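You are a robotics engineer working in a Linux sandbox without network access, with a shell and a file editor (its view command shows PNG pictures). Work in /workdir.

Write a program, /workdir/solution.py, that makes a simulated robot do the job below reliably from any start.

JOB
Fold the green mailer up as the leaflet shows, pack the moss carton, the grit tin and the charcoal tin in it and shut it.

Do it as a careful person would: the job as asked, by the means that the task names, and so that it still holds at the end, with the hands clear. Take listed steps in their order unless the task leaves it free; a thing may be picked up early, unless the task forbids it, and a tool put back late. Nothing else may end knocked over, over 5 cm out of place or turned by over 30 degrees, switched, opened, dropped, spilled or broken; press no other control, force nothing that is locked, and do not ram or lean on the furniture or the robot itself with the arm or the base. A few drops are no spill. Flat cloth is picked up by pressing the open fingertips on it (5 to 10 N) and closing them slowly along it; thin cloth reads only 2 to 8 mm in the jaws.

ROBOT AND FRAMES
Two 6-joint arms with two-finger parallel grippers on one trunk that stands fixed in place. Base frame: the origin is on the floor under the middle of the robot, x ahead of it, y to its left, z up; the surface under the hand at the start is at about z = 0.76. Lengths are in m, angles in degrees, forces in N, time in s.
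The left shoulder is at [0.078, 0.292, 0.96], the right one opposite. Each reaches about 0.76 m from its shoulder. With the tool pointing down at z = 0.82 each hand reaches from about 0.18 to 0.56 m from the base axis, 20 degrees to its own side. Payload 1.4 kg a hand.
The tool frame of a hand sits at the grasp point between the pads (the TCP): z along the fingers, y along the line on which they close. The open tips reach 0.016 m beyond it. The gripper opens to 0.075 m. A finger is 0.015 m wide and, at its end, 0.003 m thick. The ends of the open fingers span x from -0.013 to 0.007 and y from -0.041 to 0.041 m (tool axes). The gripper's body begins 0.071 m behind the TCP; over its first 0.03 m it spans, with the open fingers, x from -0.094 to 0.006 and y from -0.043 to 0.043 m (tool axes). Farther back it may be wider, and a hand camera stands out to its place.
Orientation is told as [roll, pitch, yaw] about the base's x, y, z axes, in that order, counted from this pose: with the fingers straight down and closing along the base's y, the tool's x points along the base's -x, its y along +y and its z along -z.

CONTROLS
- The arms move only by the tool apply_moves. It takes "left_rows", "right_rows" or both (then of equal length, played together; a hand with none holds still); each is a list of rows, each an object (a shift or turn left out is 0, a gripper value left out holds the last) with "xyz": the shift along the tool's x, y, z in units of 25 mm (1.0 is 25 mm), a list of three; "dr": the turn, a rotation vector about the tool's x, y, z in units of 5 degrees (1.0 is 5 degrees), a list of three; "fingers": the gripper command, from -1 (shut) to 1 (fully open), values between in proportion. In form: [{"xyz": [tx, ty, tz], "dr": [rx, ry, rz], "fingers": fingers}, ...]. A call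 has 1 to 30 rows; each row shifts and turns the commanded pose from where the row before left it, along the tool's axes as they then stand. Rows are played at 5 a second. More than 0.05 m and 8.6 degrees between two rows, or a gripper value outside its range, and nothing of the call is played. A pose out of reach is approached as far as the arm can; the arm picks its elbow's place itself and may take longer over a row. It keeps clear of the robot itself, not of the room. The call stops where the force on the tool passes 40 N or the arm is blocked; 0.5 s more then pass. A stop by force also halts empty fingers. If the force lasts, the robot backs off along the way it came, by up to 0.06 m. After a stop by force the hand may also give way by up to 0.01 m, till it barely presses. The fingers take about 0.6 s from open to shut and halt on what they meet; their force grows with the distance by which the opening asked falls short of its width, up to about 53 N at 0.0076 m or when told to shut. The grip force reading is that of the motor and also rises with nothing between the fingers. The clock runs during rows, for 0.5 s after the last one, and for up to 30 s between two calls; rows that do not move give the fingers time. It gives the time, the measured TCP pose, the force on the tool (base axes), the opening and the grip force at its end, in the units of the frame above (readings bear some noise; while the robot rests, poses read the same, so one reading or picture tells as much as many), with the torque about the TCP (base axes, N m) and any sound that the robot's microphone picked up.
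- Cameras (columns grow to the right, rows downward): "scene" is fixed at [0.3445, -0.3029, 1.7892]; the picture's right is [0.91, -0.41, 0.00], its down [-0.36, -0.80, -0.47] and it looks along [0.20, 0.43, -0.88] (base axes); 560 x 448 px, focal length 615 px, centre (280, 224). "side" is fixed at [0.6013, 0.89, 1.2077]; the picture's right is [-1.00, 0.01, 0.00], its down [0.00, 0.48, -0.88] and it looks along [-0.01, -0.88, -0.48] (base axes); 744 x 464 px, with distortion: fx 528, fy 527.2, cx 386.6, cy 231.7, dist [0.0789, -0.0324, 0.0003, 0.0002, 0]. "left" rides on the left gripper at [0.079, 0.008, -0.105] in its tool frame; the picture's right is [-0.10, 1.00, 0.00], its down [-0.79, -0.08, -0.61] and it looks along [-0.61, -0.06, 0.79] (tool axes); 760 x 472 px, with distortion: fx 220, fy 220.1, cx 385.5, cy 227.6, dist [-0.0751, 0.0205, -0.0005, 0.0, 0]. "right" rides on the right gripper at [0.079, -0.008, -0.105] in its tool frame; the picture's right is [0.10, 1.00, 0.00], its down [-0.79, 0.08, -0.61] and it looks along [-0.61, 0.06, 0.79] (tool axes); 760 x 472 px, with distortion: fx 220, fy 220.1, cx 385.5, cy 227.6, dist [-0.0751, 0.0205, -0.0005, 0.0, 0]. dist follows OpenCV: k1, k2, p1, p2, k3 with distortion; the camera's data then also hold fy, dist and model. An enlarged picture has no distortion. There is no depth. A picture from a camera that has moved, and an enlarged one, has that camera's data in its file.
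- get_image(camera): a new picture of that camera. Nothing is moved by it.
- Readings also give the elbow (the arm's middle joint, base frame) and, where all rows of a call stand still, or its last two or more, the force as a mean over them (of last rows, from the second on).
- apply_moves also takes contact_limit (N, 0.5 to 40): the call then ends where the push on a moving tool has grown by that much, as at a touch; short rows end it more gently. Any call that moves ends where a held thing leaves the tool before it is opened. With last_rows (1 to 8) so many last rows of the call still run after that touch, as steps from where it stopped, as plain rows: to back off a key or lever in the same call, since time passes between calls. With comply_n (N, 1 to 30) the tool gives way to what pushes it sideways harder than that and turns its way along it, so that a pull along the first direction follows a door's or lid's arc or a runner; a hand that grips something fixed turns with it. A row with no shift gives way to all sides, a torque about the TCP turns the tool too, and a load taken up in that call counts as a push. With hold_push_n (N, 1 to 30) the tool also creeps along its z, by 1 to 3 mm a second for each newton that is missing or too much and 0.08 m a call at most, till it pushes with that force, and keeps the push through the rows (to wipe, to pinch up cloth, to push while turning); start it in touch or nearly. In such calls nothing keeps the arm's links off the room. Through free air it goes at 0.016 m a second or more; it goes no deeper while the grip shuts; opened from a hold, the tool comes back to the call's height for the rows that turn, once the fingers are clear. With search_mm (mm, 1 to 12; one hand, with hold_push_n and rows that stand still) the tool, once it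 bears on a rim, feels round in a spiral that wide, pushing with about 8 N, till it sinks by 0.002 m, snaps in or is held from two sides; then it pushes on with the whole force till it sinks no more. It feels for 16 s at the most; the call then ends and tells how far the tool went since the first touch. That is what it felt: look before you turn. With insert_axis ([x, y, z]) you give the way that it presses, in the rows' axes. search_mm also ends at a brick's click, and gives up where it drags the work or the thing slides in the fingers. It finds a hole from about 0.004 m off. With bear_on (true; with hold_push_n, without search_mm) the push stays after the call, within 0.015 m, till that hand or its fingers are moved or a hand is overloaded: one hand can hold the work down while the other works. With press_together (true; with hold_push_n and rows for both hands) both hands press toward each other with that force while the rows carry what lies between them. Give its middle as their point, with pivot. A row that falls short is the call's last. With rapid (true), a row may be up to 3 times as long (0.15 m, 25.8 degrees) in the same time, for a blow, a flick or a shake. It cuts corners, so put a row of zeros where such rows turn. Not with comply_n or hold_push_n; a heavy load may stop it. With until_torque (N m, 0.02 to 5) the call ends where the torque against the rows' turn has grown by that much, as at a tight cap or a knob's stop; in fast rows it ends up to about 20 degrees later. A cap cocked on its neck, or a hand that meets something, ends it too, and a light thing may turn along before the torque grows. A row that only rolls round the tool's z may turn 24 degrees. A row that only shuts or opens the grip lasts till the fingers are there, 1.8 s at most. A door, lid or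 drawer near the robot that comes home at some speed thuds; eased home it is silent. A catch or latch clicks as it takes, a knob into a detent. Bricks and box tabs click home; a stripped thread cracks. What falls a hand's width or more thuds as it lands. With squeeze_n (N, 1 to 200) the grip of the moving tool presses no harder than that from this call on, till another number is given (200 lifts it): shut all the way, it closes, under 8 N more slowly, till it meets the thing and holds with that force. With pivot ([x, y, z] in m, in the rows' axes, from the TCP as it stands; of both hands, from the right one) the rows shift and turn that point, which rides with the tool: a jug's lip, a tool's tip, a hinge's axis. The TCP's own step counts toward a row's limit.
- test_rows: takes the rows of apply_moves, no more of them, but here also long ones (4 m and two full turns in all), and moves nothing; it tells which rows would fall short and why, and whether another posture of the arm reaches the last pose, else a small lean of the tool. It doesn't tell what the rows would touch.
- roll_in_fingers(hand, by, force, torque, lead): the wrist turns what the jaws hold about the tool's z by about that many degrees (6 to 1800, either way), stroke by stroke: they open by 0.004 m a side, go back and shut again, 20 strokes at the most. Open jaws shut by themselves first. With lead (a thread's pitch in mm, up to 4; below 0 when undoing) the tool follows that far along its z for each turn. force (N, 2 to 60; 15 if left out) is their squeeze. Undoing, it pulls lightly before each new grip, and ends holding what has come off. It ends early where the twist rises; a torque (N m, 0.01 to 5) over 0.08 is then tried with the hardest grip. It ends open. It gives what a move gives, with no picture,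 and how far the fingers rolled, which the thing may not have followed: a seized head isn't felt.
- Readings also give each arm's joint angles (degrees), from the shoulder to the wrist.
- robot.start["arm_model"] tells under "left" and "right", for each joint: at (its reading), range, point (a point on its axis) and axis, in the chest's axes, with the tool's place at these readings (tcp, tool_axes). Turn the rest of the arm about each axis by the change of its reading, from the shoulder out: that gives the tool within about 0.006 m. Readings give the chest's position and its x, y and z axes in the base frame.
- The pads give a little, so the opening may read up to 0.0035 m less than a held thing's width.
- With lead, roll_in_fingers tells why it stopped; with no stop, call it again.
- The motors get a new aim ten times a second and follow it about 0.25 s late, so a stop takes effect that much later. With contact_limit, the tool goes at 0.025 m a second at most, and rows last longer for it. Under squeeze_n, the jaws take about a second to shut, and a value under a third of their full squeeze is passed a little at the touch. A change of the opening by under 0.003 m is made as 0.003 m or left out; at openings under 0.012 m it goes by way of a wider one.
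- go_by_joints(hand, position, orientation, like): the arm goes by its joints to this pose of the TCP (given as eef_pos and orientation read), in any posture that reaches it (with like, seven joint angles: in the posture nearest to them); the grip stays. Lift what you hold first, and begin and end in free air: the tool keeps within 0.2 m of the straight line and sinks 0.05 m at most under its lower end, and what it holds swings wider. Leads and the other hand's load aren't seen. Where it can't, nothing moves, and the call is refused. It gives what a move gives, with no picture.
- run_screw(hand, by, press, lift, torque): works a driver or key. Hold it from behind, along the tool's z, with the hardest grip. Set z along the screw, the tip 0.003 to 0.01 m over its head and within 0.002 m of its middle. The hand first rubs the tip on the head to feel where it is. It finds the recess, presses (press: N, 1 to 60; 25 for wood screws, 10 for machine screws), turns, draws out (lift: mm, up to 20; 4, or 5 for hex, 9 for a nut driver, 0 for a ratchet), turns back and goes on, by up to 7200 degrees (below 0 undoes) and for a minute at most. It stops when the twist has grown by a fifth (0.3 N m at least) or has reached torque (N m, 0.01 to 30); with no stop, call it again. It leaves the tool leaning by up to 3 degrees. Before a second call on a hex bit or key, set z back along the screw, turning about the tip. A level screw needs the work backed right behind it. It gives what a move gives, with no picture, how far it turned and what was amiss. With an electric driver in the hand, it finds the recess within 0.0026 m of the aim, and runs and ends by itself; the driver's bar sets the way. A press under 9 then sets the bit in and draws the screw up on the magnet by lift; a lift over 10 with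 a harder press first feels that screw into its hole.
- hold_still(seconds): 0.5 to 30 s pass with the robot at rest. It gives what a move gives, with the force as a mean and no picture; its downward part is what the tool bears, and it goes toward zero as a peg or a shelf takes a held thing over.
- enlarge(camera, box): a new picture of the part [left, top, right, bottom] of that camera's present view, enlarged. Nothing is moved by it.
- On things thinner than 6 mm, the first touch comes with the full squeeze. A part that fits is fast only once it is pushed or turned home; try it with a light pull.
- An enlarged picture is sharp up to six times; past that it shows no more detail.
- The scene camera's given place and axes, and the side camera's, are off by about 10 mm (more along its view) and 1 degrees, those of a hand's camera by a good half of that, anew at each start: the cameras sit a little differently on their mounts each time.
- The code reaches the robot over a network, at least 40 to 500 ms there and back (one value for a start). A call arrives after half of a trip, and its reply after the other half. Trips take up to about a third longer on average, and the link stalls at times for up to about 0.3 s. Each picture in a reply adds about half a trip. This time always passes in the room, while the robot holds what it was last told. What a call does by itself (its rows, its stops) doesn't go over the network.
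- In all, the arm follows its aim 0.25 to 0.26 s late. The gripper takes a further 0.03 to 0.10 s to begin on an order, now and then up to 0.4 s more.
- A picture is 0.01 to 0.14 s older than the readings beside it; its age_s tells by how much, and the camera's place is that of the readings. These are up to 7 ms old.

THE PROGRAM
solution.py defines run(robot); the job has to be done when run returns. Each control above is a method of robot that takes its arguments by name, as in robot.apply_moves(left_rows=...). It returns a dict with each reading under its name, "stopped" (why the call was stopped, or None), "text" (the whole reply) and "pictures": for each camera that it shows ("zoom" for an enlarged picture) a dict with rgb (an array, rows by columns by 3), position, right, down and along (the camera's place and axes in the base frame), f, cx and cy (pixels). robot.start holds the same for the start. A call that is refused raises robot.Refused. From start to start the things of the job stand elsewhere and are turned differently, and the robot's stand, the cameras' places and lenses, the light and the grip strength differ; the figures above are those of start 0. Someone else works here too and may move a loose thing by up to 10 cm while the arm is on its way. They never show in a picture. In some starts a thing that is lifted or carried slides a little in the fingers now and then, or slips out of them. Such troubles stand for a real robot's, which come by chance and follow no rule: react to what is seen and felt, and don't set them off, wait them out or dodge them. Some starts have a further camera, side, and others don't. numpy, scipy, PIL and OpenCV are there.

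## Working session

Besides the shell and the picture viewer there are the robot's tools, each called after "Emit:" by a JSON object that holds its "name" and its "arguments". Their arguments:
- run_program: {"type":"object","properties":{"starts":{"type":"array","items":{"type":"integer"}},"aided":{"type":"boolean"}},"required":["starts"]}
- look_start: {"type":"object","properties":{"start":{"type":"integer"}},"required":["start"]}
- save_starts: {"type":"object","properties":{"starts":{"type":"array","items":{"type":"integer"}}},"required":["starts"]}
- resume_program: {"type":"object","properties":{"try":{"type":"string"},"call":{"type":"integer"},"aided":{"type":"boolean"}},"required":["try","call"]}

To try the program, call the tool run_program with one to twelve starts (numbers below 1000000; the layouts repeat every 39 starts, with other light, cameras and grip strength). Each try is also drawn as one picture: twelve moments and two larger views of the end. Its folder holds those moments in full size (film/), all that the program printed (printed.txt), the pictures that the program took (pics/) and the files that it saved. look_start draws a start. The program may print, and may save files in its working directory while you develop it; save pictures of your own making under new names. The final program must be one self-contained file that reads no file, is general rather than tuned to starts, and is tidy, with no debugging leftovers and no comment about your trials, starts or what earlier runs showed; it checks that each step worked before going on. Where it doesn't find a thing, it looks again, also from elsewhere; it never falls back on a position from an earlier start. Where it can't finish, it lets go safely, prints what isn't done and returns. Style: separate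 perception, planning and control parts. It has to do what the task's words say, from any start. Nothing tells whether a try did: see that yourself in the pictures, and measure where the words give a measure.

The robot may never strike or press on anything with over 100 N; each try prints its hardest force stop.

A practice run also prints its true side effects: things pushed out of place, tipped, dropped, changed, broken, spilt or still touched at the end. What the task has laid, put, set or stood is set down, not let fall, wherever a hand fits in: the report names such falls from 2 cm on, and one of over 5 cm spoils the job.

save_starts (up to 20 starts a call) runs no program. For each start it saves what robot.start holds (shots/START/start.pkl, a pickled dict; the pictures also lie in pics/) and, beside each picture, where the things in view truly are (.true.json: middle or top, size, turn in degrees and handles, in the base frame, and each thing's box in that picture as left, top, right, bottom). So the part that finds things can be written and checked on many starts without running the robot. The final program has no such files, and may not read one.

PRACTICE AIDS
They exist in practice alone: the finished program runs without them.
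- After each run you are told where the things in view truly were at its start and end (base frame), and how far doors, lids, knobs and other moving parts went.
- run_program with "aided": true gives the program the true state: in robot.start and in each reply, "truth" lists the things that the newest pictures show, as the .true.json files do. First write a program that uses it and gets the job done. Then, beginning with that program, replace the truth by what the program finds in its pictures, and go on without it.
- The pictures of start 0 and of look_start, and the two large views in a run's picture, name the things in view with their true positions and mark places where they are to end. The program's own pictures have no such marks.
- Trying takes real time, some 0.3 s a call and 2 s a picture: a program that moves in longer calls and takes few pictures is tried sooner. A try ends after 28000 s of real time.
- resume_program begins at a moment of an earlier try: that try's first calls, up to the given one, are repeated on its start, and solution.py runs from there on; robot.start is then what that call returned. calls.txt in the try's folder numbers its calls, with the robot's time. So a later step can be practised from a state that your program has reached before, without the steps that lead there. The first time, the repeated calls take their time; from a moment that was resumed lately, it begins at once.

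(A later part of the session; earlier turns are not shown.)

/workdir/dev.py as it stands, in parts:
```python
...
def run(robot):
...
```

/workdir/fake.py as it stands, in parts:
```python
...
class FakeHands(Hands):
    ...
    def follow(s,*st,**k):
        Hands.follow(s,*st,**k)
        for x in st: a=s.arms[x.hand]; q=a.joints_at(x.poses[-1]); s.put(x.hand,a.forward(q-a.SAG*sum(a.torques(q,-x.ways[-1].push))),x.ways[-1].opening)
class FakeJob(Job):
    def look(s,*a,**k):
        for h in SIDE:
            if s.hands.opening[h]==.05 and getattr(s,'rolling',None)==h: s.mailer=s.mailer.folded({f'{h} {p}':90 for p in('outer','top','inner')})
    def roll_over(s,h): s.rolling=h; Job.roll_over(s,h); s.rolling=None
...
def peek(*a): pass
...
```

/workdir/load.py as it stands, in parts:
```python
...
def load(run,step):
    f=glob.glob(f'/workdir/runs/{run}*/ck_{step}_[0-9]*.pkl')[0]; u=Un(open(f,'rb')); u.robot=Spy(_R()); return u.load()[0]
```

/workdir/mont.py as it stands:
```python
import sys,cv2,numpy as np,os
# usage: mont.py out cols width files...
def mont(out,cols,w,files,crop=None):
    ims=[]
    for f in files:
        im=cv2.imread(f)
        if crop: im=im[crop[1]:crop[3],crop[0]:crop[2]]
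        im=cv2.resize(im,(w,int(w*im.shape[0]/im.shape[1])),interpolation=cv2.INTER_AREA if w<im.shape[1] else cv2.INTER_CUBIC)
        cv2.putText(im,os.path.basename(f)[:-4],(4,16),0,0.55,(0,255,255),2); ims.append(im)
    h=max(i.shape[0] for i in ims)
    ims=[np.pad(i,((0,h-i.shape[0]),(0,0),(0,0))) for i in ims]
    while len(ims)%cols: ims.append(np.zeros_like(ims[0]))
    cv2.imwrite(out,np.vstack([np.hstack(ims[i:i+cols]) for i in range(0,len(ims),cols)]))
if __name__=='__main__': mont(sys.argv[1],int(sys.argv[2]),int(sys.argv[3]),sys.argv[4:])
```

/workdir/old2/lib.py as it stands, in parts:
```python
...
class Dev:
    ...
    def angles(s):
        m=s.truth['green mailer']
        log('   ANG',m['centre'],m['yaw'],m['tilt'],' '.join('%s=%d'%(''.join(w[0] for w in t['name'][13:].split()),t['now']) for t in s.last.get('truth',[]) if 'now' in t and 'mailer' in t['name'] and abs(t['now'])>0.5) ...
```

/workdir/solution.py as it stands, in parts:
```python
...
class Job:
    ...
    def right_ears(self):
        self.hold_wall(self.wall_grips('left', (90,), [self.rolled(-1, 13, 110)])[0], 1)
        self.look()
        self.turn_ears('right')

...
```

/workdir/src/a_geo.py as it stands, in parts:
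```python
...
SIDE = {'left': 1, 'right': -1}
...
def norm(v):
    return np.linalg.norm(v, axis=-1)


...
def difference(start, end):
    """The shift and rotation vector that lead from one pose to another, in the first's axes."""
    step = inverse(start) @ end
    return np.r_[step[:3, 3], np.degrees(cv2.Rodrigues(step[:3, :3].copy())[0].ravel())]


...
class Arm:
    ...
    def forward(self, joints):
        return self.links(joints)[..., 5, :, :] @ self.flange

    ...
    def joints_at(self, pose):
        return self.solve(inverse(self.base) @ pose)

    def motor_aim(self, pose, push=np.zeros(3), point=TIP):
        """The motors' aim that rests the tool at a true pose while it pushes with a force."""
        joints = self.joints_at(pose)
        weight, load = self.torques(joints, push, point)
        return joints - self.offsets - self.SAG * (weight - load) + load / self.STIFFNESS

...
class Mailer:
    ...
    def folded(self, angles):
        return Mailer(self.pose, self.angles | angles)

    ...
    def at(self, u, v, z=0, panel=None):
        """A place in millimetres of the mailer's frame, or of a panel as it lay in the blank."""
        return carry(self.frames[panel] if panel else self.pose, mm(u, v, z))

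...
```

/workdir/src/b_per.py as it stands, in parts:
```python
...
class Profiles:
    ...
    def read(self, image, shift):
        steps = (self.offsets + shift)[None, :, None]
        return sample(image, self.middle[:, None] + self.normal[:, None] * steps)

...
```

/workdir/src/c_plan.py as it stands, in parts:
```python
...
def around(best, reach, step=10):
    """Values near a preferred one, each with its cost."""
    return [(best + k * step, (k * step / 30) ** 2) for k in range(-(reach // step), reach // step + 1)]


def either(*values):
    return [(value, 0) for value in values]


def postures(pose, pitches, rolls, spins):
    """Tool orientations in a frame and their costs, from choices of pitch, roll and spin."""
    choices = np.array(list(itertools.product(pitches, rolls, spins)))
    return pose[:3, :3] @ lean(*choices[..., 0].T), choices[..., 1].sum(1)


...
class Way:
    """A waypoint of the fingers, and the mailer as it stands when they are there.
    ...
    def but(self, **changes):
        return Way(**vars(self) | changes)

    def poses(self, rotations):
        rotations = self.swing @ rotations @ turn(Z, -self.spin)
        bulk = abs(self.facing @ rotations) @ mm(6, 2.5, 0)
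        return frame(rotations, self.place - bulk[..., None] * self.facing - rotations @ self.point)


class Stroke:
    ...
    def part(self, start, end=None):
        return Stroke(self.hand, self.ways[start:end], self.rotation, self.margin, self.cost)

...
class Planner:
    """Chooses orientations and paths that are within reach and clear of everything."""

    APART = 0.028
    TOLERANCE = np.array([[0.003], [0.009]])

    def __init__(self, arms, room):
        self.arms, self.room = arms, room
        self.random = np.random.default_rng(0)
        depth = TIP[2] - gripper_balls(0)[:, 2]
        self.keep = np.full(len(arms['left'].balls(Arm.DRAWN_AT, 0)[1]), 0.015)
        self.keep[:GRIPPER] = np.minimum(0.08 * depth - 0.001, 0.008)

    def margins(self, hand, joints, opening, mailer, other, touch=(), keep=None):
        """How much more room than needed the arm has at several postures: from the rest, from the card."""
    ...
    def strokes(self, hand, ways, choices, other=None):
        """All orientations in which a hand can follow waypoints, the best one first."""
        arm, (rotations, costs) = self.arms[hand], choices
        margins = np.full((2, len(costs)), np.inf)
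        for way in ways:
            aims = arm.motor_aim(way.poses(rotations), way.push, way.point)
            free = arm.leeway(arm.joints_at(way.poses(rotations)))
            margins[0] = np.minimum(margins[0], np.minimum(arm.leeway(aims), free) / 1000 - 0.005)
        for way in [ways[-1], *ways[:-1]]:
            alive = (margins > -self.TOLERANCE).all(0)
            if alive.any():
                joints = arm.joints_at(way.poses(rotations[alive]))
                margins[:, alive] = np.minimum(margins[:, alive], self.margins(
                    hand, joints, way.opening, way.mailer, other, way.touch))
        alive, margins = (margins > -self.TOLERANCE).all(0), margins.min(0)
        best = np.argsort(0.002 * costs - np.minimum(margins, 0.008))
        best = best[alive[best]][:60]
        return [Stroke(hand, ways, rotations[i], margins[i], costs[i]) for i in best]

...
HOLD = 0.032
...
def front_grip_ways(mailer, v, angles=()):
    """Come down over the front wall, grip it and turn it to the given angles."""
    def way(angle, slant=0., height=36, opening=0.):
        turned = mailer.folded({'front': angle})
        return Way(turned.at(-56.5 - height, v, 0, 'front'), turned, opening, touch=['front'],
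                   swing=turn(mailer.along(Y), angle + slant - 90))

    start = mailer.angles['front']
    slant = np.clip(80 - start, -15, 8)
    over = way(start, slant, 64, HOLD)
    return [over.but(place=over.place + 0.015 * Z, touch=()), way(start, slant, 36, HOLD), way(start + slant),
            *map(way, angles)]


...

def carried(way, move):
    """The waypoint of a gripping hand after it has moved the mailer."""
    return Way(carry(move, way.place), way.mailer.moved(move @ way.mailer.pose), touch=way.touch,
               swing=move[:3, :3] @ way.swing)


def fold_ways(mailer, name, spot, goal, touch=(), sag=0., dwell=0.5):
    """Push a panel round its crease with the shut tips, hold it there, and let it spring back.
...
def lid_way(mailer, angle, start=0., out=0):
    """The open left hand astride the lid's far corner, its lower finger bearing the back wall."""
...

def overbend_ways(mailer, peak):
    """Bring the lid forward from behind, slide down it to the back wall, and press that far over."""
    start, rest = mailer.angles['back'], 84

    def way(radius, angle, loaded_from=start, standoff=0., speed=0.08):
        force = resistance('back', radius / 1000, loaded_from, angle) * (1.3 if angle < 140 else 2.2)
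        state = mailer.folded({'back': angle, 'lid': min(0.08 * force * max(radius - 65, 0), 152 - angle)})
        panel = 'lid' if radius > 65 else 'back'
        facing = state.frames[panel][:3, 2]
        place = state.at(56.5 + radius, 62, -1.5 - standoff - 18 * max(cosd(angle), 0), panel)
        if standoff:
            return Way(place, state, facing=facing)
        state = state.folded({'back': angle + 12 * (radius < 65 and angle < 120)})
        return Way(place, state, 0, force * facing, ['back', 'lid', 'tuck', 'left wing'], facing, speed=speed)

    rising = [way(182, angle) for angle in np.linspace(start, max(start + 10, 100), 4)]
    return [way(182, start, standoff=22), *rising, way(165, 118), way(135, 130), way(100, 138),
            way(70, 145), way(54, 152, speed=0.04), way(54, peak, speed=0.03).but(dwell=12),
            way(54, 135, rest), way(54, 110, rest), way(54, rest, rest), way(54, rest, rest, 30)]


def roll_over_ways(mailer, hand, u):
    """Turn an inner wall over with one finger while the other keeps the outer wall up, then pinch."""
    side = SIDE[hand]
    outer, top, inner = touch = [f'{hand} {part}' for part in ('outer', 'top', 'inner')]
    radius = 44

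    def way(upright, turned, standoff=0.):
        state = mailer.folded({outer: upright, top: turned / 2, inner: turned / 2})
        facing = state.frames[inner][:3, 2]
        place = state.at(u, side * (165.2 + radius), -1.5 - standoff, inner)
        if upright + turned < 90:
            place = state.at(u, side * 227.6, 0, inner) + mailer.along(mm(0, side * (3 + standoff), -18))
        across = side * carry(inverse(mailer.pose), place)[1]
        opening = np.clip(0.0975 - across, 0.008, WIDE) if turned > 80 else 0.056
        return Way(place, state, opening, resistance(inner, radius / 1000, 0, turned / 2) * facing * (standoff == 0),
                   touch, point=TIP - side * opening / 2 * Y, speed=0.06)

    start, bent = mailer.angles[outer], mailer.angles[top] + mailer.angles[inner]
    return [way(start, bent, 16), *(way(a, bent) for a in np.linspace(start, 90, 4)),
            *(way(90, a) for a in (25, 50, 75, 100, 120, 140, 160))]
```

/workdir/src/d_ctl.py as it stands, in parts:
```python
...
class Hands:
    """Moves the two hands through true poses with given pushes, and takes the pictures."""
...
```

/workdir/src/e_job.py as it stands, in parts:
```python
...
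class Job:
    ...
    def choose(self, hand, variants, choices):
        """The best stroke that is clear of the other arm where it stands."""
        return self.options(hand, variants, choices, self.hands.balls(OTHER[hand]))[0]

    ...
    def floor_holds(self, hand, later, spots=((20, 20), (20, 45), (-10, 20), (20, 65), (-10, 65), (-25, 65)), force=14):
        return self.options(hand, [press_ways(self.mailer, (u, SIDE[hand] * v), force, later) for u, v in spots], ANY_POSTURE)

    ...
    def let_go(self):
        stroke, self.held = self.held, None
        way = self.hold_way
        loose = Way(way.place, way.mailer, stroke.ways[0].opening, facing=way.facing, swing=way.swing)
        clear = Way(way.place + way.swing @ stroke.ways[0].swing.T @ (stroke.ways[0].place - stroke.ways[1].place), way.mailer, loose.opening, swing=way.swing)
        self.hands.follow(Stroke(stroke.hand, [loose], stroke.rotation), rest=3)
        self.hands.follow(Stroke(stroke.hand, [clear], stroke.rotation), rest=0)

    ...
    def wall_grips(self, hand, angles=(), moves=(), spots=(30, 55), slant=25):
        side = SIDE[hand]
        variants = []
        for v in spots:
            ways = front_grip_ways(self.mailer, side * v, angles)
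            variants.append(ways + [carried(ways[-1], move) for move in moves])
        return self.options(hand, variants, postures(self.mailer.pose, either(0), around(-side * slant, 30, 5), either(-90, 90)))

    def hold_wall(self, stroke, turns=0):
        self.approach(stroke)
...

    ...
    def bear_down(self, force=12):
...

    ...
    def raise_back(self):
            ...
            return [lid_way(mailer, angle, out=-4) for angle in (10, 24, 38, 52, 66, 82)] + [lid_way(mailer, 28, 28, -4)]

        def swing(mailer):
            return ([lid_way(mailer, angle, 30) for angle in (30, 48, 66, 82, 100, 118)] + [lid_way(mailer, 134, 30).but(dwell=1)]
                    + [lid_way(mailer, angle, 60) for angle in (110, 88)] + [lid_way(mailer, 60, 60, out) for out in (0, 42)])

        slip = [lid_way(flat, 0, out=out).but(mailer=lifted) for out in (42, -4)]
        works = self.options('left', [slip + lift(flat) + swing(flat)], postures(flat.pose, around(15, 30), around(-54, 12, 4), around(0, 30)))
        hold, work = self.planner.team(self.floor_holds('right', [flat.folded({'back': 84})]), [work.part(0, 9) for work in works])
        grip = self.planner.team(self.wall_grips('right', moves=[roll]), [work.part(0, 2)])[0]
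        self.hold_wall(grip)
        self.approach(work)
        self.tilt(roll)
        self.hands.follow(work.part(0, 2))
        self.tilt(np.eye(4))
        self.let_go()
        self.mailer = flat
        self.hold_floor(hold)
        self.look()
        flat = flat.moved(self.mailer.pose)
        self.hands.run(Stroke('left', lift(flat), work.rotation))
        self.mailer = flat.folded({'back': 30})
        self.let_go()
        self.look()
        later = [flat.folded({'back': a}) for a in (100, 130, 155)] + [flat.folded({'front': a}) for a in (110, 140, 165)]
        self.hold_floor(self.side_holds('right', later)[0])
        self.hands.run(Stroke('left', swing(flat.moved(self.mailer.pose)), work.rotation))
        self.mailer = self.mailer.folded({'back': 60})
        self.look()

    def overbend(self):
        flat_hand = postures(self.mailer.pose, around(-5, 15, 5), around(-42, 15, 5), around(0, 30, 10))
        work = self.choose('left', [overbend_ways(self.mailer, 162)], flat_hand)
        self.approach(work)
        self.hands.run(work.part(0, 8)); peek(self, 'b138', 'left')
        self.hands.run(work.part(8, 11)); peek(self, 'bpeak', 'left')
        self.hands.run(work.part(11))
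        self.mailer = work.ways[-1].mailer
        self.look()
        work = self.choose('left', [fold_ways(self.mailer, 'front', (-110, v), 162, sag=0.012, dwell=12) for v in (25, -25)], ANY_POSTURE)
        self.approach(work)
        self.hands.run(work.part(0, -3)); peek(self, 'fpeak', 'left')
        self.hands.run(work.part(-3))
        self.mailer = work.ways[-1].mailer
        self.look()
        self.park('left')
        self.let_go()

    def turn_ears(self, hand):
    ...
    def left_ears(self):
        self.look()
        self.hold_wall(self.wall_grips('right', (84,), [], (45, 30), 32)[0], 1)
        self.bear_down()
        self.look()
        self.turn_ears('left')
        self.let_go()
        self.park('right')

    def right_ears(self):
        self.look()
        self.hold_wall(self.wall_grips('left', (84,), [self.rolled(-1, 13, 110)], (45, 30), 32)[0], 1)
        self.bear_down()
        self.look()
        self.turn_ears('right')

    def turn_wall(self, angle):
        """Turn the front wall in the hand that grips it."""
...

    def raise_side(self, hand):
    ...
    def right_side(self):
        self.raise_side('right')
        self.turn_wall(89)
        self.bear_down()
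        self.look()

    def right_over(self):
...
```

```bash
cd /workdir; ls runs/039_start22/pics | grep png | tr '\n' ' '; python3 - <<'E'
import pickle
f=open('runs/039_start22/looks.pkl','rb')
for i in range(4):
    d=pickle.load(f); print(d['call'],d['missing'])
    for n,t in d['raw'].items():
        if any(k in n for k in('back','lid','tuck')): print('  ',n[13:],t['centre'],t.get('now'))
E
```

```text
110_zoom.png 111_left.png 112_right.png 118_zoom.png 119_left.png 120_right.png 129_zoom.png 130_left.png 131_right.png 134_zoom.png 135_left.png 142_zoom.png 143_left.png 145_zoom.png 146_left.png 147_right.png 154_zoom.png 155_left.png 158_zoom.png 159_left.png 160_right.png 164_zoom.png 165_left.png 166_right.png 173_zoom.png 174_left.png 175_right.png 181_zoom.png 182_left.png 183_right.png 189_zoom.png 190_left.png 191_right.png 197_zoom.png 198_left.png 199_right.png 206_zoom.png 207_left.png 208_right.png 213_zoom.png 214_left.png 215_right.png 216_zoom.png 217_left.png 218_right.png 84 ['lt', 'li', 'rt', 'ri', 'rw']
   left lid wing [0.57, 0.202, 0.738] 0.1
   tuck flap [0.667, 0.109, 0.752] 0.0
   lid [0.586, 0.097, 0.737] 4.1
   back wall [0.5, 0.085, 0.725] 5.8
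   right back ear [0.515, -0.029, 0.725] 1.3
   left back ear [0.482, 0.198, 0.725] 0.1
91 ['lt', 'li', 'rt', 'ri', 'rw']
   left lid wing [0.573, 0.184, 0.78] 0.1
   tuck flap [0.651, 0.082, 0.821] 1.0
   back wall [0.503, 0.074, 0.737] 28.9
   lid [0.579, 0.078, 0.78] 0.3
   right back ear [0.508, -0.041, 0.737] 1.2
   left back ear [0.495, 0.188, 0.737] 0.1
100 ['lfe', 'lo', 'lt', 'li']
   left lid wing [0.513, 0.177, 0.835] 0.1
   right back ear [0.492, -0.045, 0.751] -1.4
   tuck flap [0.542, 0.072, 0.915] -0.4
   lid [0.516, 0.071, 0.835] 1.0
   left back ear [0.484, 0.185, 0.751] -0.9
   right lid wing [0.519, -0.035, 0.836] 1.2
114 ['TU', 'lfe', 'li', 'rw']
   left back ear [0.515, 0.178, 0.741] -1.2
   left lid wing [0.583, 0.167, 0.798] -3.6
   back wall [0.512, 0.063, 0.743] 40.6
   lid [0.579, 0.061, 0.799] -0.7
   right back ear [0.508, -0.052, 0.741] -1.3
```

```bash
cd /workdir; P=runs/039_start22/pics; python3 mont.py /tmp/m.png 3 480 $P/129_zoom.png $P/130_left.png $P/131_right.png $P/134_zoom.png $P/135_left.png $P/143_left.png
```

```text
(no output)
```

View /tmp/m.png

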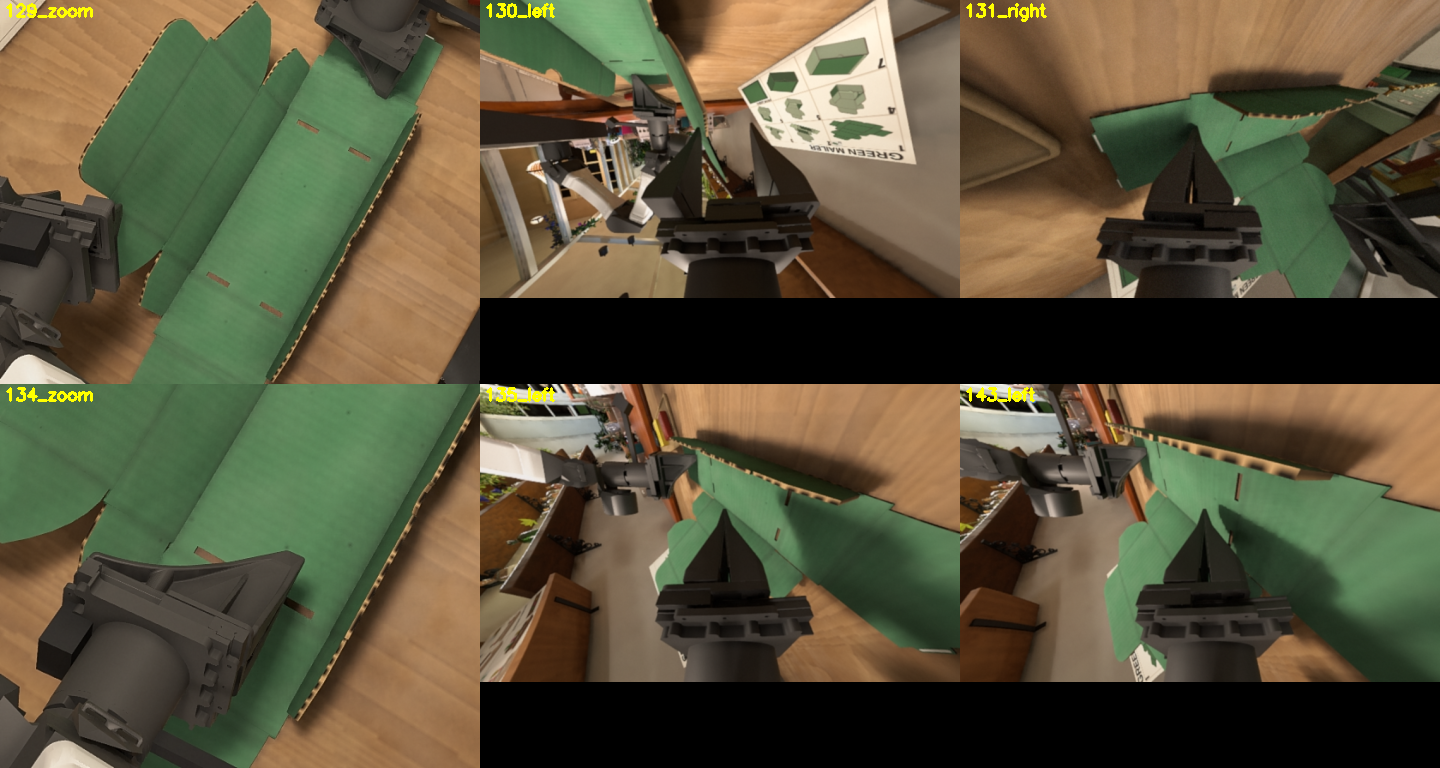

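```bash
cd /workdir; export OMP_NUM_THREADS=1
python3 - <<'E'
s=open('src/c_plan.py').read()
a=s.index("def overbend_ways"); b=s.index("def roll_over_ways")
s=s[:a]+s[b:]
s=s.replace("slant = np.clip(80 - start, -15, 8)","slant = np.clip(80 - start, 0, 8)")
s=s.replace("return [over.but(place=over.place + 0.015 * Z, touch=())","return [over.but(place=over.place + 0.022 * Z, touch=())")
s=s.replace('''def carried(way, move):''','''def ear_grip_ways(mailer, hand):
    """Come down over a back ear, grip it, and stand the back wall upright by it."""
    ear = f'{hand} back ear'
    upright = mailer.folded({'back': 93, ear: 88})

    def way(share, height=30, opening=0.):
        state = mailer.folded({name: mailer.angles[name] + share * (upright.angles[name] - mailer.angles[name])
                               for name in ('back', ear)})
        return Way(state.at(56.5 + height, SIDE[hand] * 124, 0, ear), state, opening, touch=[ear] * (height < 70),
                   swing=state.frames[ear][:3, :3] @ upright.frames[ear][:3, :3].T, speed=0.06)

    return [way(0, 84, HOLD), way(0, 30, HOLD), way(0), way(0.5), way(1)]


def carried(way, move):''')
open('src/c_plan.py','w').write(s)
s=open('src/e_job.py').read()
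a=s.index("        flat_hand = "); b=s.index("        work = self.choose('left', [fold_ways(self.mailer, 'front'")
s=s[:a]+s[b:]
s=s.replace("""        self.hands.run(work.part(0, -3)); peek(self, 'fpeak', 'left')
        self.hands.run(work.part(-3))
""","""        self.hands.run(work)
""")
s=s.replace("self.floor_holds('right', [flat.folded({'back': 84})])","self.floor_holds('right', [flat.folded({'back': 84})], force=22)")
s=s.replace("""lid_way(mailer, 134, 30).but(dwell=1)]
                    + [lid_way(mailer, angle, 60) for angle in (110, 88)] + [lid_way(mailer, 60, 60, out) for out in (0, 42)])""","""lid_way(mailer, 134, 30).but(dwell=8)]
                    + [lid_way(mailer, angle, 68) for angle in (110, 88)] + [lid_way(mailer, 68, 68, out) for out in (0, 50)])""")
s=s.replace("self.mailer.folded({'back': 60})","self.mailer.folded({'back': 74})").replace("for a in (100, 130, 155)]","for a in (100, 135)]")
s=s.replace("""        self.mailer = flat.folded({'back': 30})
""","""        peek(self, 'down', 'left')
        self.mailer = flat.folded({'back': 30})
""")
s=s.replace("self.wall_grips('right', (84,), []","self.wall_grips('right', (90,), []").replace("self.wall_grips('left', (84,), [self","self.wall_grips('left', (90,), [self")
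s=s.replace("""        self.turn_ears('left')
        self.let_go()
""","""        self.turn_ears('left')
        self.let_go()
        peek(self, 'loose', 'right')
""")
s=s.replace("""        self.raise_side('right')
        self.turn_wall(89)
        self.bear_down()
        self.look()
""","""        self.turn_wall(87)
        self.raise_side('right')
        self.turn_wall(90)
        self.let_go()
        self.look()
        self.hold_wall(self.choose('left', [ear_grip_ways(self.mailer, 'left')], postures(self.mailer.pose, around(40, 15, 5), either(0), either(0))), 2)
        self.bear_down()
        self.look()
""")
open('src/e_job.py','w').write(s)
E
time python3 fake.py 22 -v | tail -32;  ./mk left_over 030_start22 set_out
```

```text
     r [-63. -30.  37.] [0, 25, 90] m 22.9
     l [240.  46.   9.] [15, -58, -20] m 1.3
         best [22, -68, -12]: 1:leaf=1 0:left wing/f=3 1:left wing=3 1:table=6 0:table=6 0:leaf=7
     r [ 20. -20.   8.] [40, 5, -14] m 9.9
     r [ -15. -150.    8.] [10, 30, 0] m 4.9
overbend
     l [-67.  25.  52.] [3, 15, -72] m 1.4
         best [3, 15, -72]: 6:front/f=1 7:front/f=2 5:front/f=2 4:front/f=2 6:arm=3 6:right wing=6
left_ears
     r [-60. -45.  37.] [0, 32, 90] m 10.6
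     l [-58. 128.  27.] [15, -38, 65] m 1.7
         best [15, -38, 65]: 0:beam=2 9:left front ear/f=2 10:left front ear/f=2 7:left front ear/f=2 8:left front ear/f=2 9:front/f=5
     l [ 64. 128.  24.] [27, -38, 89] m -2.2
         best [27, -38, 89]: 9:left wing=-2 0:left back ear/f=-1 0:table=1 10:left back ear/f=2 8:left wing=5 0:left inner=6
right_ears
     l [-57.  45.  37.] [0, -32, -90] m 11.9
     r [ -58. -128.   27.] [9, 32, -65] m 1.7
         best [9, 32, -65]: 10:right front ear/f=2 9:right front ear/f=2 8:right front ear/f=2 7:right front ear/f=2 9:front/f=4 0:tray=6
     r [  64. -128.   24.] [27, 38, -89] m -2.2
         best [27, 38, -89]: 9:right wing=-2 0:right back ear/f=-1 0:table=1 10:right back ear/f=2 8:right wing=5 0:right inner=6
right_side
     r [   0. -200.    9.] [10, 55, -15] m 7.6
     l [33. 96. 40.] [45, 0, 0] m -1.9
         best [45, 0, 0]: 4:left front ear/f=-2 1:left wing/f=1 2:left wing/f=3 3:left wing/f=5 1:left wing=5 2:left wing=5
right_over
     r [   0. -186.   83.] [40, 10, 0] m 6.2
left_side
     r [-10. -90.  32.] [35, 0, 0] m 7.4
     l [  0. 200.   9.] [20, -50, 30] m 7.1
left_over
     l [  0. 186.  83.] [40, -10, 0] m 6.2
22 [410. -55.] 406s survey 99/0s lay_out 21/1s raise_front 4/3s set_out 23/0s raise_back 1/2s overbend 1/1s left_ears -2/2s right_ears -2/1s right_side -2/1s right_over 6/0s left_side 7/1s left_over 6/0s
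runs/030_start22/ck_set_out_69.pkl
real	0m12.964s
user	0m12.647s
sys	0m0.233s
```

```bash
cd /workdir; export OMP_NUM_THREADS=1; sed -i 's/def way(share, height=30, opening=0.):/def way(share, height=35, opening=0.):/; s/way(0, 30, HOLD), way(0), way(0.5), way(1)/way(0, 35, HOLD), way(0), way(0.5), way(1)/' src/c_plan.py; python3 fake.py 22 -v | grep -A3 right_side;  ./mk left_over 030_start22 set_out
```

```text
right_side
     r [   0. -200.    9.] [10, 55, -15] m 7.6
     l [34. 96. 44.] [45, 0, 0] m 0.9
         best [45, 0, 0]: 1:left wing/f=1 4:left front ear/f=1 2:left wing/f=3 3:left wing/f=5 1:left wing=5 2:left wing=5
--
22 [410. -55.] 405s survey 99/0s lay_out 21/1s raise_front 4/3s set_out 23/0s raise_back 1/2s overbend 1/1s left_ears -2/2s right_ears -2/1s right_side 1/1s right_over 6/0s left_side 7/1s left_over 6/0s
runs/030_start22/ck_set_out_69.pkl
```

Emit:
{"name": "resume_program", "arguments": {"try": "030_start22", "call": 69, "aided": true}}

```text
start 22: the program ran to its end; ended at 196 s after 15 calls; force stops 0; side effects: refill is still touched; refill flap is still touched; picture: runs/040_start22/film.png
truly, at the start (base frame, m): green mailer middle [0.377, 0.072, 0.721], turned -94.0 degrees; moss carton middle [0.384, -0.323, 0.736], turned 15.0 degrees; green mailer inside top [0.381, 0.072, 0.723], turned -94.0 degrees; grit tin middle [0.359, -0.245, 0.735], turned 23.0 degrees; charcoal tin middle [0.409, -0.401, 0.736], turned 22.0 degrees; green mailer right front ear middle [0.281, -0.036, 0.721], turned to -0.0 degrees (shut 90.0, open 0.0); green mailer front wall middle [0.288, 0.079, 0.721], turned to 0.0 degrees (shut 90.0, open 0.0); goods tray middle [0.384, -0.323, 0.725], turned 18.0 degrees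; green mailer right outer wall middle [0.368, -0.054, 0.721], turned to -0.0 degrees (shut 90.0, open 0.0); green mailer right wall top middle [0.365, -0.089, 0.721], turned to 0.0 degrees (shut 90.0, open 0.0); green mailer right inner wall middle [0.362, -0.124, 0.721], turned to 0.0 degrees (shut 90.0, open 0.0); green mailer right back ear middle [0.456, -0.049, 0.721], turned to 0.0 degrees (shut 90.0, open 0.0); green mailer left front ear middle [0.298, 0.193, 0.721], turned to -0.0 degrees (shut 90.0, open 0.0); green mailer back wall middle [0.466, 0.065, 0.721], turned to -0.0 degrees (shut 90.0, open 0.0); green mailer left outer wall middle [0.386, 0.198, 0.721], turned to -0.0 degrees (shut 90.0, open 0.0); green mailer left wall top middle [0.389, 0.234, 0.721], turned to 0.0 degrees (shut 90.0, open 0.0)
truly, at the end (base frame, m): green mailer middle [0.412, 0.071, 0.722], turned -81.0 degrees; moss carton middle [0.384, -0.323, 0.736], turned 15.0 degrees; green mailer inside top [0.416, 0.071, 0.724], turned -81.0 degrees; grit tin middle [0.359, -0.245, 0.735], turned 23.0 degrees; charcoal tin middle [0.409, -0.401, 0.736], turned 22.0 degrees; green mailer left lid wing middle [0.57, 0.202, 0.738], turned to 0.1 degrees (shut 90.0, open 0.0); green mailer front wall middle [0.349, 0.061, 0.753], turned to 76.7 degrees (shut 90.0, open 0.0); green mailer tuck flap middle [0.667, 0.109, 0.752], turned to 0.0 degrees (shut 90.0, open 0.0); green mailer back wall middle [0.5, 0.084, 0.726], turned to 4.9 degrees (shut 90.0, open 0.0); green mailer lid middle [0.586, 0.097, 0.738], turned to 3.9 degrees (shut 90.0, open 0.0); green mailer right outer wall middle [0.431, -0.054, 0.722], turned to 0.1 degrees (shut 90.0, open 0.0); green mailer right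 front ear middle [0.366, -0.053, 0.752], turned to -0.0 degrees (shut 90.0, open 0.0); green mailer right back ear middle [0.516, -0.03, 0.726], turned to 1.3 degrees (shut 90.0, open 0.0); green mailer left outer wall middle [0.393, 0.195, 0.722], turned to 0.1 degrees (shut 90.0, open 0.0); green mailer left back ear middle [0.482, 0.197, 0.726], turned to 0.1 degrees (shut 90.0, open 0.0); green mailer left front ear middle [0.332, 0.175, 0.752], turned to 0.0 degrees (shut 90.0, open 0.0)
truly, parts that move: green mailer right front ear turns from 90 (shut) to 0 (open) degrees: -0 at the start, -0 to -0 on the way, -0 at the end; green mailer front wall turns from 90 (shut) to 0 (open) degrees: 0 at the start, 0 to 88.4 on the way, 76.7 at the end; green mailer right outer wall turns from 90 (shut) to 0 (open) degrees: -0 at the start, -0 to 2.6 on the way, 0.1 at the end; green mailer right wall top turns from 90 (shut) to 0 (open) degrees: 0 at the start, 0 to 5.3 on the way, 1.1 at the end; green mailer right inner wall turns from 90 (shut) to 0 (open) degrees: 0 at the start, 0 to 0 on the way, -0 at the end; green mailer right back ear turns from 90 (shut) to 0 (open) degrees: 0 at the start, 0 to 1.4 on the way, 1.3 at the end; green mailer left front ear turns from 90 (shut) to 0 (open) degrees: -0 at the start, -0 to -0 on the way, 0 at the end; green mailer back wall turns from 90 (shut) to 0 (open) degrees: -0 at the start, -0.2 to 4.9 on the way, 4.9 at the end
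```

```bash
cd /workdir; ./pr | cut -c1-170
```

```text
runs/040_start22
== raise_back 69 167s
 71 r [-60. -30. 37.] err [0.6 2.5 2.9] P [ 0.4 0.3 -1.4] op 32.5
 73 r [-60. -30. 37.] err [1.7 2.2 1.9] P [-0.4 -0.4 0.8] op 2.5
 75 r [-60. -30. 37.] err [2.3 3.2 2.7] P [ 0.2 0.5 -0.5] op 2.5
 76 l [240. 44. -25.] err [3.9 6.7 4.6] P [ 0.1 -1.6 -0.6] op 50.0
 77 r [-60. -30. 37.] err [ 2.5 -1.9 2.9] P [-0.2 0.4 -0.6] op 2.5
 78 r [-60. -30. 37.] err [2. 0.4 2.3] P [-0.1 0.2 -0.5] op 32.5
 79 r [-63. -30. 87.] err [ 0.5 -1.1 -4.2] P [-0.5 -0.3 1.5] op 32.5
 TXT 81 stopped in row 24 (right hand): the arm was blocked (hand on something outside); the commanded pose is now the measured one
 81 r [ 20. -20. 3.] err [0.4 2.3 0.5] P [0. 0. 0.] op 0.0
FAILED Bump('stopped in row 24 (right hand): the arm was blocked (hand on something outside); the commanded pose is now the measured one') ['raise_back', 'hold_floor', 'f
84 196s LOOK [419. 78.] 9 tilt 1 FR=77 BA=5 LI=4 ?lt,li,rt,ri,rw
```

```bash
cd /workdir; export OMP_NUM_THREADS=1; cat > /tmp/t.py <<'E'
import sys; sys.argv=['fake.py','22']
src=open('fake.py').read()
src=src.replace("        Hands.follow(s,*st,**k)\n","""        Hands.follow(s,*st,**k)
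        for x in st:
            for w,P in list(zip(x.ways,x.poses)):
                if norm(w.push)>11:
                    a=s.arms[x.hand]; q0=a.motor_aim(P); q=a.motor_aim(P,w.push,w.point); d=difference(a.forward(q0),a.forward(q)); print(x.hand,w.push,'off %.0f mm %.1f deg'%(1000*norm(d[:3]),norm(d[3:])),q-q0)
""")
exec(src)
E
python3 /tmp/t.py; grep -h "stopped in\|blocked" runs/*/log.txt | cut -c1-150 | sort | uniq -c
```

```text
left [  5.   0. -10.] off 40 mm 8.1 deg [-0.9  2.1 -0.  -8.8  4.4  0. ]
left [  5.   0. -10.] off 40 mm 7.8 deg [-0.9  2.3  0.1 -9.   4.   0. ]
left [ -0.  -0. -26.] off 74 mm 12.8 deg [ 0.   6.6  3.4 -0.3 -8.2  0.3]
left [ -0.  -0. -24.] off 71 mm 12.6 deg [ 0.   6.4  3.3 -0.1 -8.1 -0.2]
left [ -0.  -0. -24.] off 64 mm 10.1 deg [ 0.   6.5  3.2 -2.4 -6.9 -0.8]
left [ -0.  -0. -24.] off 59 mm 7.3 deg [ 0.   6.6  3.1 -5.  -5.6 -1.5]
left [ -0.  -0. -24.] off 58 mm 4.6 deg [ 0.   6.6  2.8 -8.3 -4.1 -2.1]
left [ -0.  -0. -24.] off 63 mm 4.6 deg [  0.    6.6   2.6 -11.   -2.9  -2.6]
left [ -0.  -0. -20.] off 54 mm 4.6 deg [  0.    5.4   2.  -10.5  -1.7  -2.2]
right [ -0.  -0. -22.] off 131 mm 19.7 deg [ 0.   8.4  4.3  2.1 13.8 -2.9]
right [ -0.  -0. -22.] off 181 mm 31.2 deg [ 0.   8.5  5.3 16.9 -2.6 -1.3]
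right [ -0.  -0. -16.] off 71 mm 11.9 deg [ 0.   5.   2.5  1.3  8.7 -2.1]
right [ -0.  -0. -12.] off 61 mm 10.4 deg [0.  3.9 2.4 3.5 3.7 0. ]
left [ -0.  -0. -12.] off 54 mm 10.2 deg [0.  3.  2.1 4.6 3.1 0. ]
left [ -0.  -0. -12.] off 57 mm 10.9 deg [0.  3.  2.1 5.4 2.6 0.2]
left [ -0.  -0. -12.] off 73 mm 14.4 deg [ 0.   3.3  2.2  8.4 -3.9  0. ]
right [ -0.  -0. -12.] off 68 mm 12.8 deg [ 0.   3.3  2.3  7.1 -2.1  0. ]
22 [410. -55.] 405s survey 99/0s lay_out 21/1s raise_front 4/3s set_out 23/0s raise_back 1/2s overbend 1/1s left_ears -2/2s right_ears -2/1s right_side 1/1s right_over 6/0s left_side 7/1s left_over 6/0s
      1    TXT 249 stopped in row 5 (right hand): the held thing left the tool; the commanded pose is now the measured one
      1    TXT 33 stopped in row 5 (left hand): the force on the tool passed its limit at 40 N (the readings are from after the stop); the commanded pose is n
      1    TXT 51 stopped in row 4 (left hand): the force on the tool passed its limit at 40 N (the readings are from after the stop); the commanded pose is n
      1    TXT 72 stopped in row 4 (left hand): the force on the tool passed its limit at 40 N (the readings are from after the stop); the commanded pose is n
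      1    TXT 78 stopped in row 8 (right hand): the force on the tool passed its limit at 40 N (the readings are from after the stop); the commanded pose is 
      1    TXT 81 stopped in row 24 (right hand): the arm was blocked (hand on something outside); the commanded pose is now the measured one
      1    TXT stopped in row 11 (left hand): the arm was blocked; the commanded pose is now the measured one
      1    TXT stopped in row 15 (left hand): the arm was blocked (forearm on something outside); the commanded pose is now the measured one
      1    TXT stopped in row 2 (left hand): the force on the tool passed its limit at 40 N (the readings are from after the stop); the commanded pose is now 
      1 FAILED Bump('stopped in row 24 (right hand): the arm was blocked (hand on something outside); the commanded pose is now the measured one') ['raise_bac
      2 FAILED Bump('stopped in row 4 (left hand): the force on the tool passed its limit at 40 N (the readings are from after the stop); the commanded pose i
      1 FAILED Bump('stopped in row 5 (left hand): the force on the tool passed its limit at 40 N (the readings are from after the stop); the commanded pose i
      1 FAILED Bump('stopped in row 5 (right hand): the held thing left the tool; the commanded pose is now the measured one') ['right_over', 'roll_over', 'pa
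      1 FAILED Bump('stopped in row 8 (right hand): the force on the tool passed its limit at 40 N (the readings are from after the stop); the commanded pose 
      1 STOP stopped in row 11 (left hand): the arm was blocked; the commanded pose is now the measured one
      1 STOP stopped in row 15 (left hand): the arm was blocked (forearm on something outside); the commanded pose is now the measured one
      1 STOP stopped in row 2 (left hand): the force on the tool passed its limit at 40 N (the readings are from after the stop); the commanded pose is now th
```

```bash
cd /workdir; export OMP_NUM_THREADS=1; python3 - <<'E'
s=open('src/c_plan.py').read()
s=s.replace("""            aims = arm.motor_aim(way.poses(rotations), way.push, way.point)
            free = arm.leeway(arm.joints_at(way.poses(rotations)))
            margins[0] = np.minimum(margins[0], np.minimum(arm.leeway(aims), free) / 1000 - 0.005)
""","""            poses = way.poses(rotations)
            aims = arm.motor_aim(poses, way.push, way.point)
            leeway = np.minimum(arm.leeway(aims), arm.leeway(arm.joints_at(poses)))
            lag = np.nan_to_num(norm((arm.forward(aims) - poses)[..., :3, 3]))
            margins[0] = np.min([margins[0], leeway / 1000 - 0.005, (self.LAG - lag) / 3], 0)
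""").replace("""    APART = 0.028
""","""    APART = 0.028
    LAG = 0.128  # how far the motors' aim may lie from the tool before the arm counts as blocked
""")
open('src/c_plan.py','w').write(s)
s=open('src/e_job.py').read()
s=s.replace("[flat.folded({'back': 84})], force=22)","[flat.folded({'back': 84})], force=15)")
open('src/e_job.py','w').write(s)
E
python3 fake.py 22 -v | head -20;  ./mk left_over 030_start22 set_out
```

```text
survey
lay_out
     l [ 0. -0.  8.] [0, 0, 4] m 20.7
raise_front
     l [-51.  28.   8.] [3, 0, -90] m 13.4
     r [ 12. -45.   8.] [-1, 15, 4] m 10.7
     l [-130.   50.    2.] [25, -15, 90] m 4.1
set_out
     r [-67. -30.  36.] [0, 25, 90] m 22.8
raise_back
     r [-63. -30.  37.] [0, 25, 90] m 22.9
     l [240.  46.   9.] [15, -58, -20] m 1.3
         best [22, -68, -12]: 1:leaf=1 0:left wing/f=3 1:left wing=3 1:table=6 0:table=6 0:leaf=7
     r [ 20. -45.   8.] [40, 5, 16] m 7.1
     r [ -15. -150.    8.] [10, 30, 0] m 4.9
overbend
     l [-67.  25.  52.] [3, 15, -72] m 1.4
         best [3, 15, -72]: 6:front/f=1 7:front/f=2 5:front/f=2 4:front/f=2 6:arm=3 6:right wing=6
left_ears
     r [-60. -45.  37.] [0, 32, 90] m 10.6
runs/030_start22/ck_set_out_69.pkl
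```

Emit:
{"name": "resume_program", "arguments": {"try": "030_start22", "call": 69, "aided": true}}

```text
start 22: the program ran to its end; ended at 434 s after 183 calls; force stops 0; side effects: refill left back ear is still touched; refill right inner is still touched; picture: runs/041_start22/film.png
truly, at the start (base frame, m): green mailer middle [0.377, 0.072, 0.721], turned -94.0 degrees; moss carton middle [0.384, -0.323, 0.736], turned 15.0 degrees; green mailer inside top [0.381, 0.072, 0.723], turned -94.0 degrees; grit tin middle [0.359, -0.245, 0.735], turned 23.0 degrees; charcoal tin middle [0.409, -0.401, 0.736], turned 22.0 degrees; green mailer right front ear middle [0.281, -0.036, 0.721], turned to -0.0 degrees (shut 90.0, open 0.0); green mailer front wall middle [0.288, 0.079, 0.721], turned to 0.0 degrees (shut 90.0, open 0.0); goods tray middle [0.384, -0.323, 0.725], turned 18.0 degrees; green mailer right outer wall middle [0.368, -0.054, 0.721], turned to -0.0 degrees (shut 90.0, open 0.0); green mailer right wall top middle [0.365, -0.089, 0.721], turned to 0.0 degrees (shut 90.0, open 0.0); green mailer right inner wall middle [0.362, -0.124, 0.721], turned to 0.0 degrees (shut 90.0, open 0.0); green mailer right back ear middle [0.456, -0.049, 0.721], turned to 0.0 degrees (shut 90.0, open 0.0); green mailer left front ear middle [0.298, 0.193, 0.721], turned to -0.0 degrees (shut 90.0, open 0.0); green mailer back wall middle [0.466, 0.065, 0.721], turned to -0.0 degrees (shut 90.0, open 0.0); green mailer left outer wall middle [0.386, 0.198, 0.721], turned to -0.0 degrees (shut 90.0, open 0.0); green mailer left wall top middle [0.389, 0.234, 0.721], turned to 0.0 degrees (shut 90.0, open 0.0)
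truly, at the end (base frame, m): green mailer middle [0.409, 0.094, 0.721], turned -79.0 degrees; moss carton middle [0.384, -0.323, 0.736], turned 15.0 degrees; green mailer inside top [0.413, 0.095, 0.723], turned -79.0 degrees; grit tin middle [0.359, -0.245, 0.735], turned 23.0 degrees; charcoal tin middle [0.409, -0.401, 0.736], turned 22.0 degrees; green mailer right wall top middle [0.432, -0.02, 0.786], turned to 15.9 degrees (shut 90.0, open 0.0); green mailer left back ear middle [0.421, 0.186, 0.752], turned to 93.4 degrees (shut 90.0, open 0.0); green mailer right inner wall middle [0.426, 0.011, 0.785], turned to 101.6 degrees (shut 90.0, open 0.0); green mailer left front ear middle [0.357, 0.181, 0.754], turned to 77.2 degrees (shut 90.0, open 0.0); green mailer right outer wall middle [0.43, -0.009, 0.752], turned to 69.7 degrees (shut 90.0, open 0.0); green mailer right back ear middle [0.457, 0.011, 0.752], turned to 88.8 degrees (shut 90.0, open 0.0); green mailer right lid wing middle [0.481, 0.0, 0.842], turned to 0.6 degrees (shut 90.0, open 0.0); green mailer left outer wall middle [0.384, 0.217, 0.722], turned to 0.2 degrees (shut 90.0, open 0.0); green mailer right front ear middle [0.395, -0.002, 0.754], turned to 86.9 degrees (shut 90.0, open 0.0); green mailer left lid wing middle [0.439, 0.208, 0.841], turned to 0.1 degrees (shut 90.0, open 0.0); green mailer left wall top middle [0.377, 0.253, 0.722], turned to 1.0 degrees (shut 90.0, open 0.0)
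truly, parts that move: green mailer right front ear turns from 90 (shut) to 0 (open) degrees: -0 at the start, -73 to 140.6 on the way, 86.9 at the end; green mailer front wall turns from 90 (shut) to 0 (open) degrees: 0 at the start, 0 to 161.1 on the way, 87.7 at the end; green mailer right outer wall turns from 90 (shut) to 0 (open) degrees: -0 at the start, -0.1 to 90.4 on the way, 69.7 at the end; green mailer right wall top turns from 90 (shut) to 0 (open) degrees: 0 at the start, 0 to 21.8 on the way, 15.9 at the end; green mailer right inner wall turns from 90 (shut) to 0 (open) degrees: 0 at the start, 0 to 103.8 on the way, 101.6 at the end; green mailer right back ear turns from 90 (shut) to 0 (open) degrees: 0 at the start, -0.6 to 138.4 on the way, 88.8 at the end; green mailer left front ear turns from 90 (shut) to 0 (open) degrees: -0 at the start, -73 to 143.6 on the way, 77.2 at the end; green mailer back wall turns from 90 (shut) to 0 (open) degrees: -0 at the start, -0.2 to 92.4 on the way, 92.4 at the end
```

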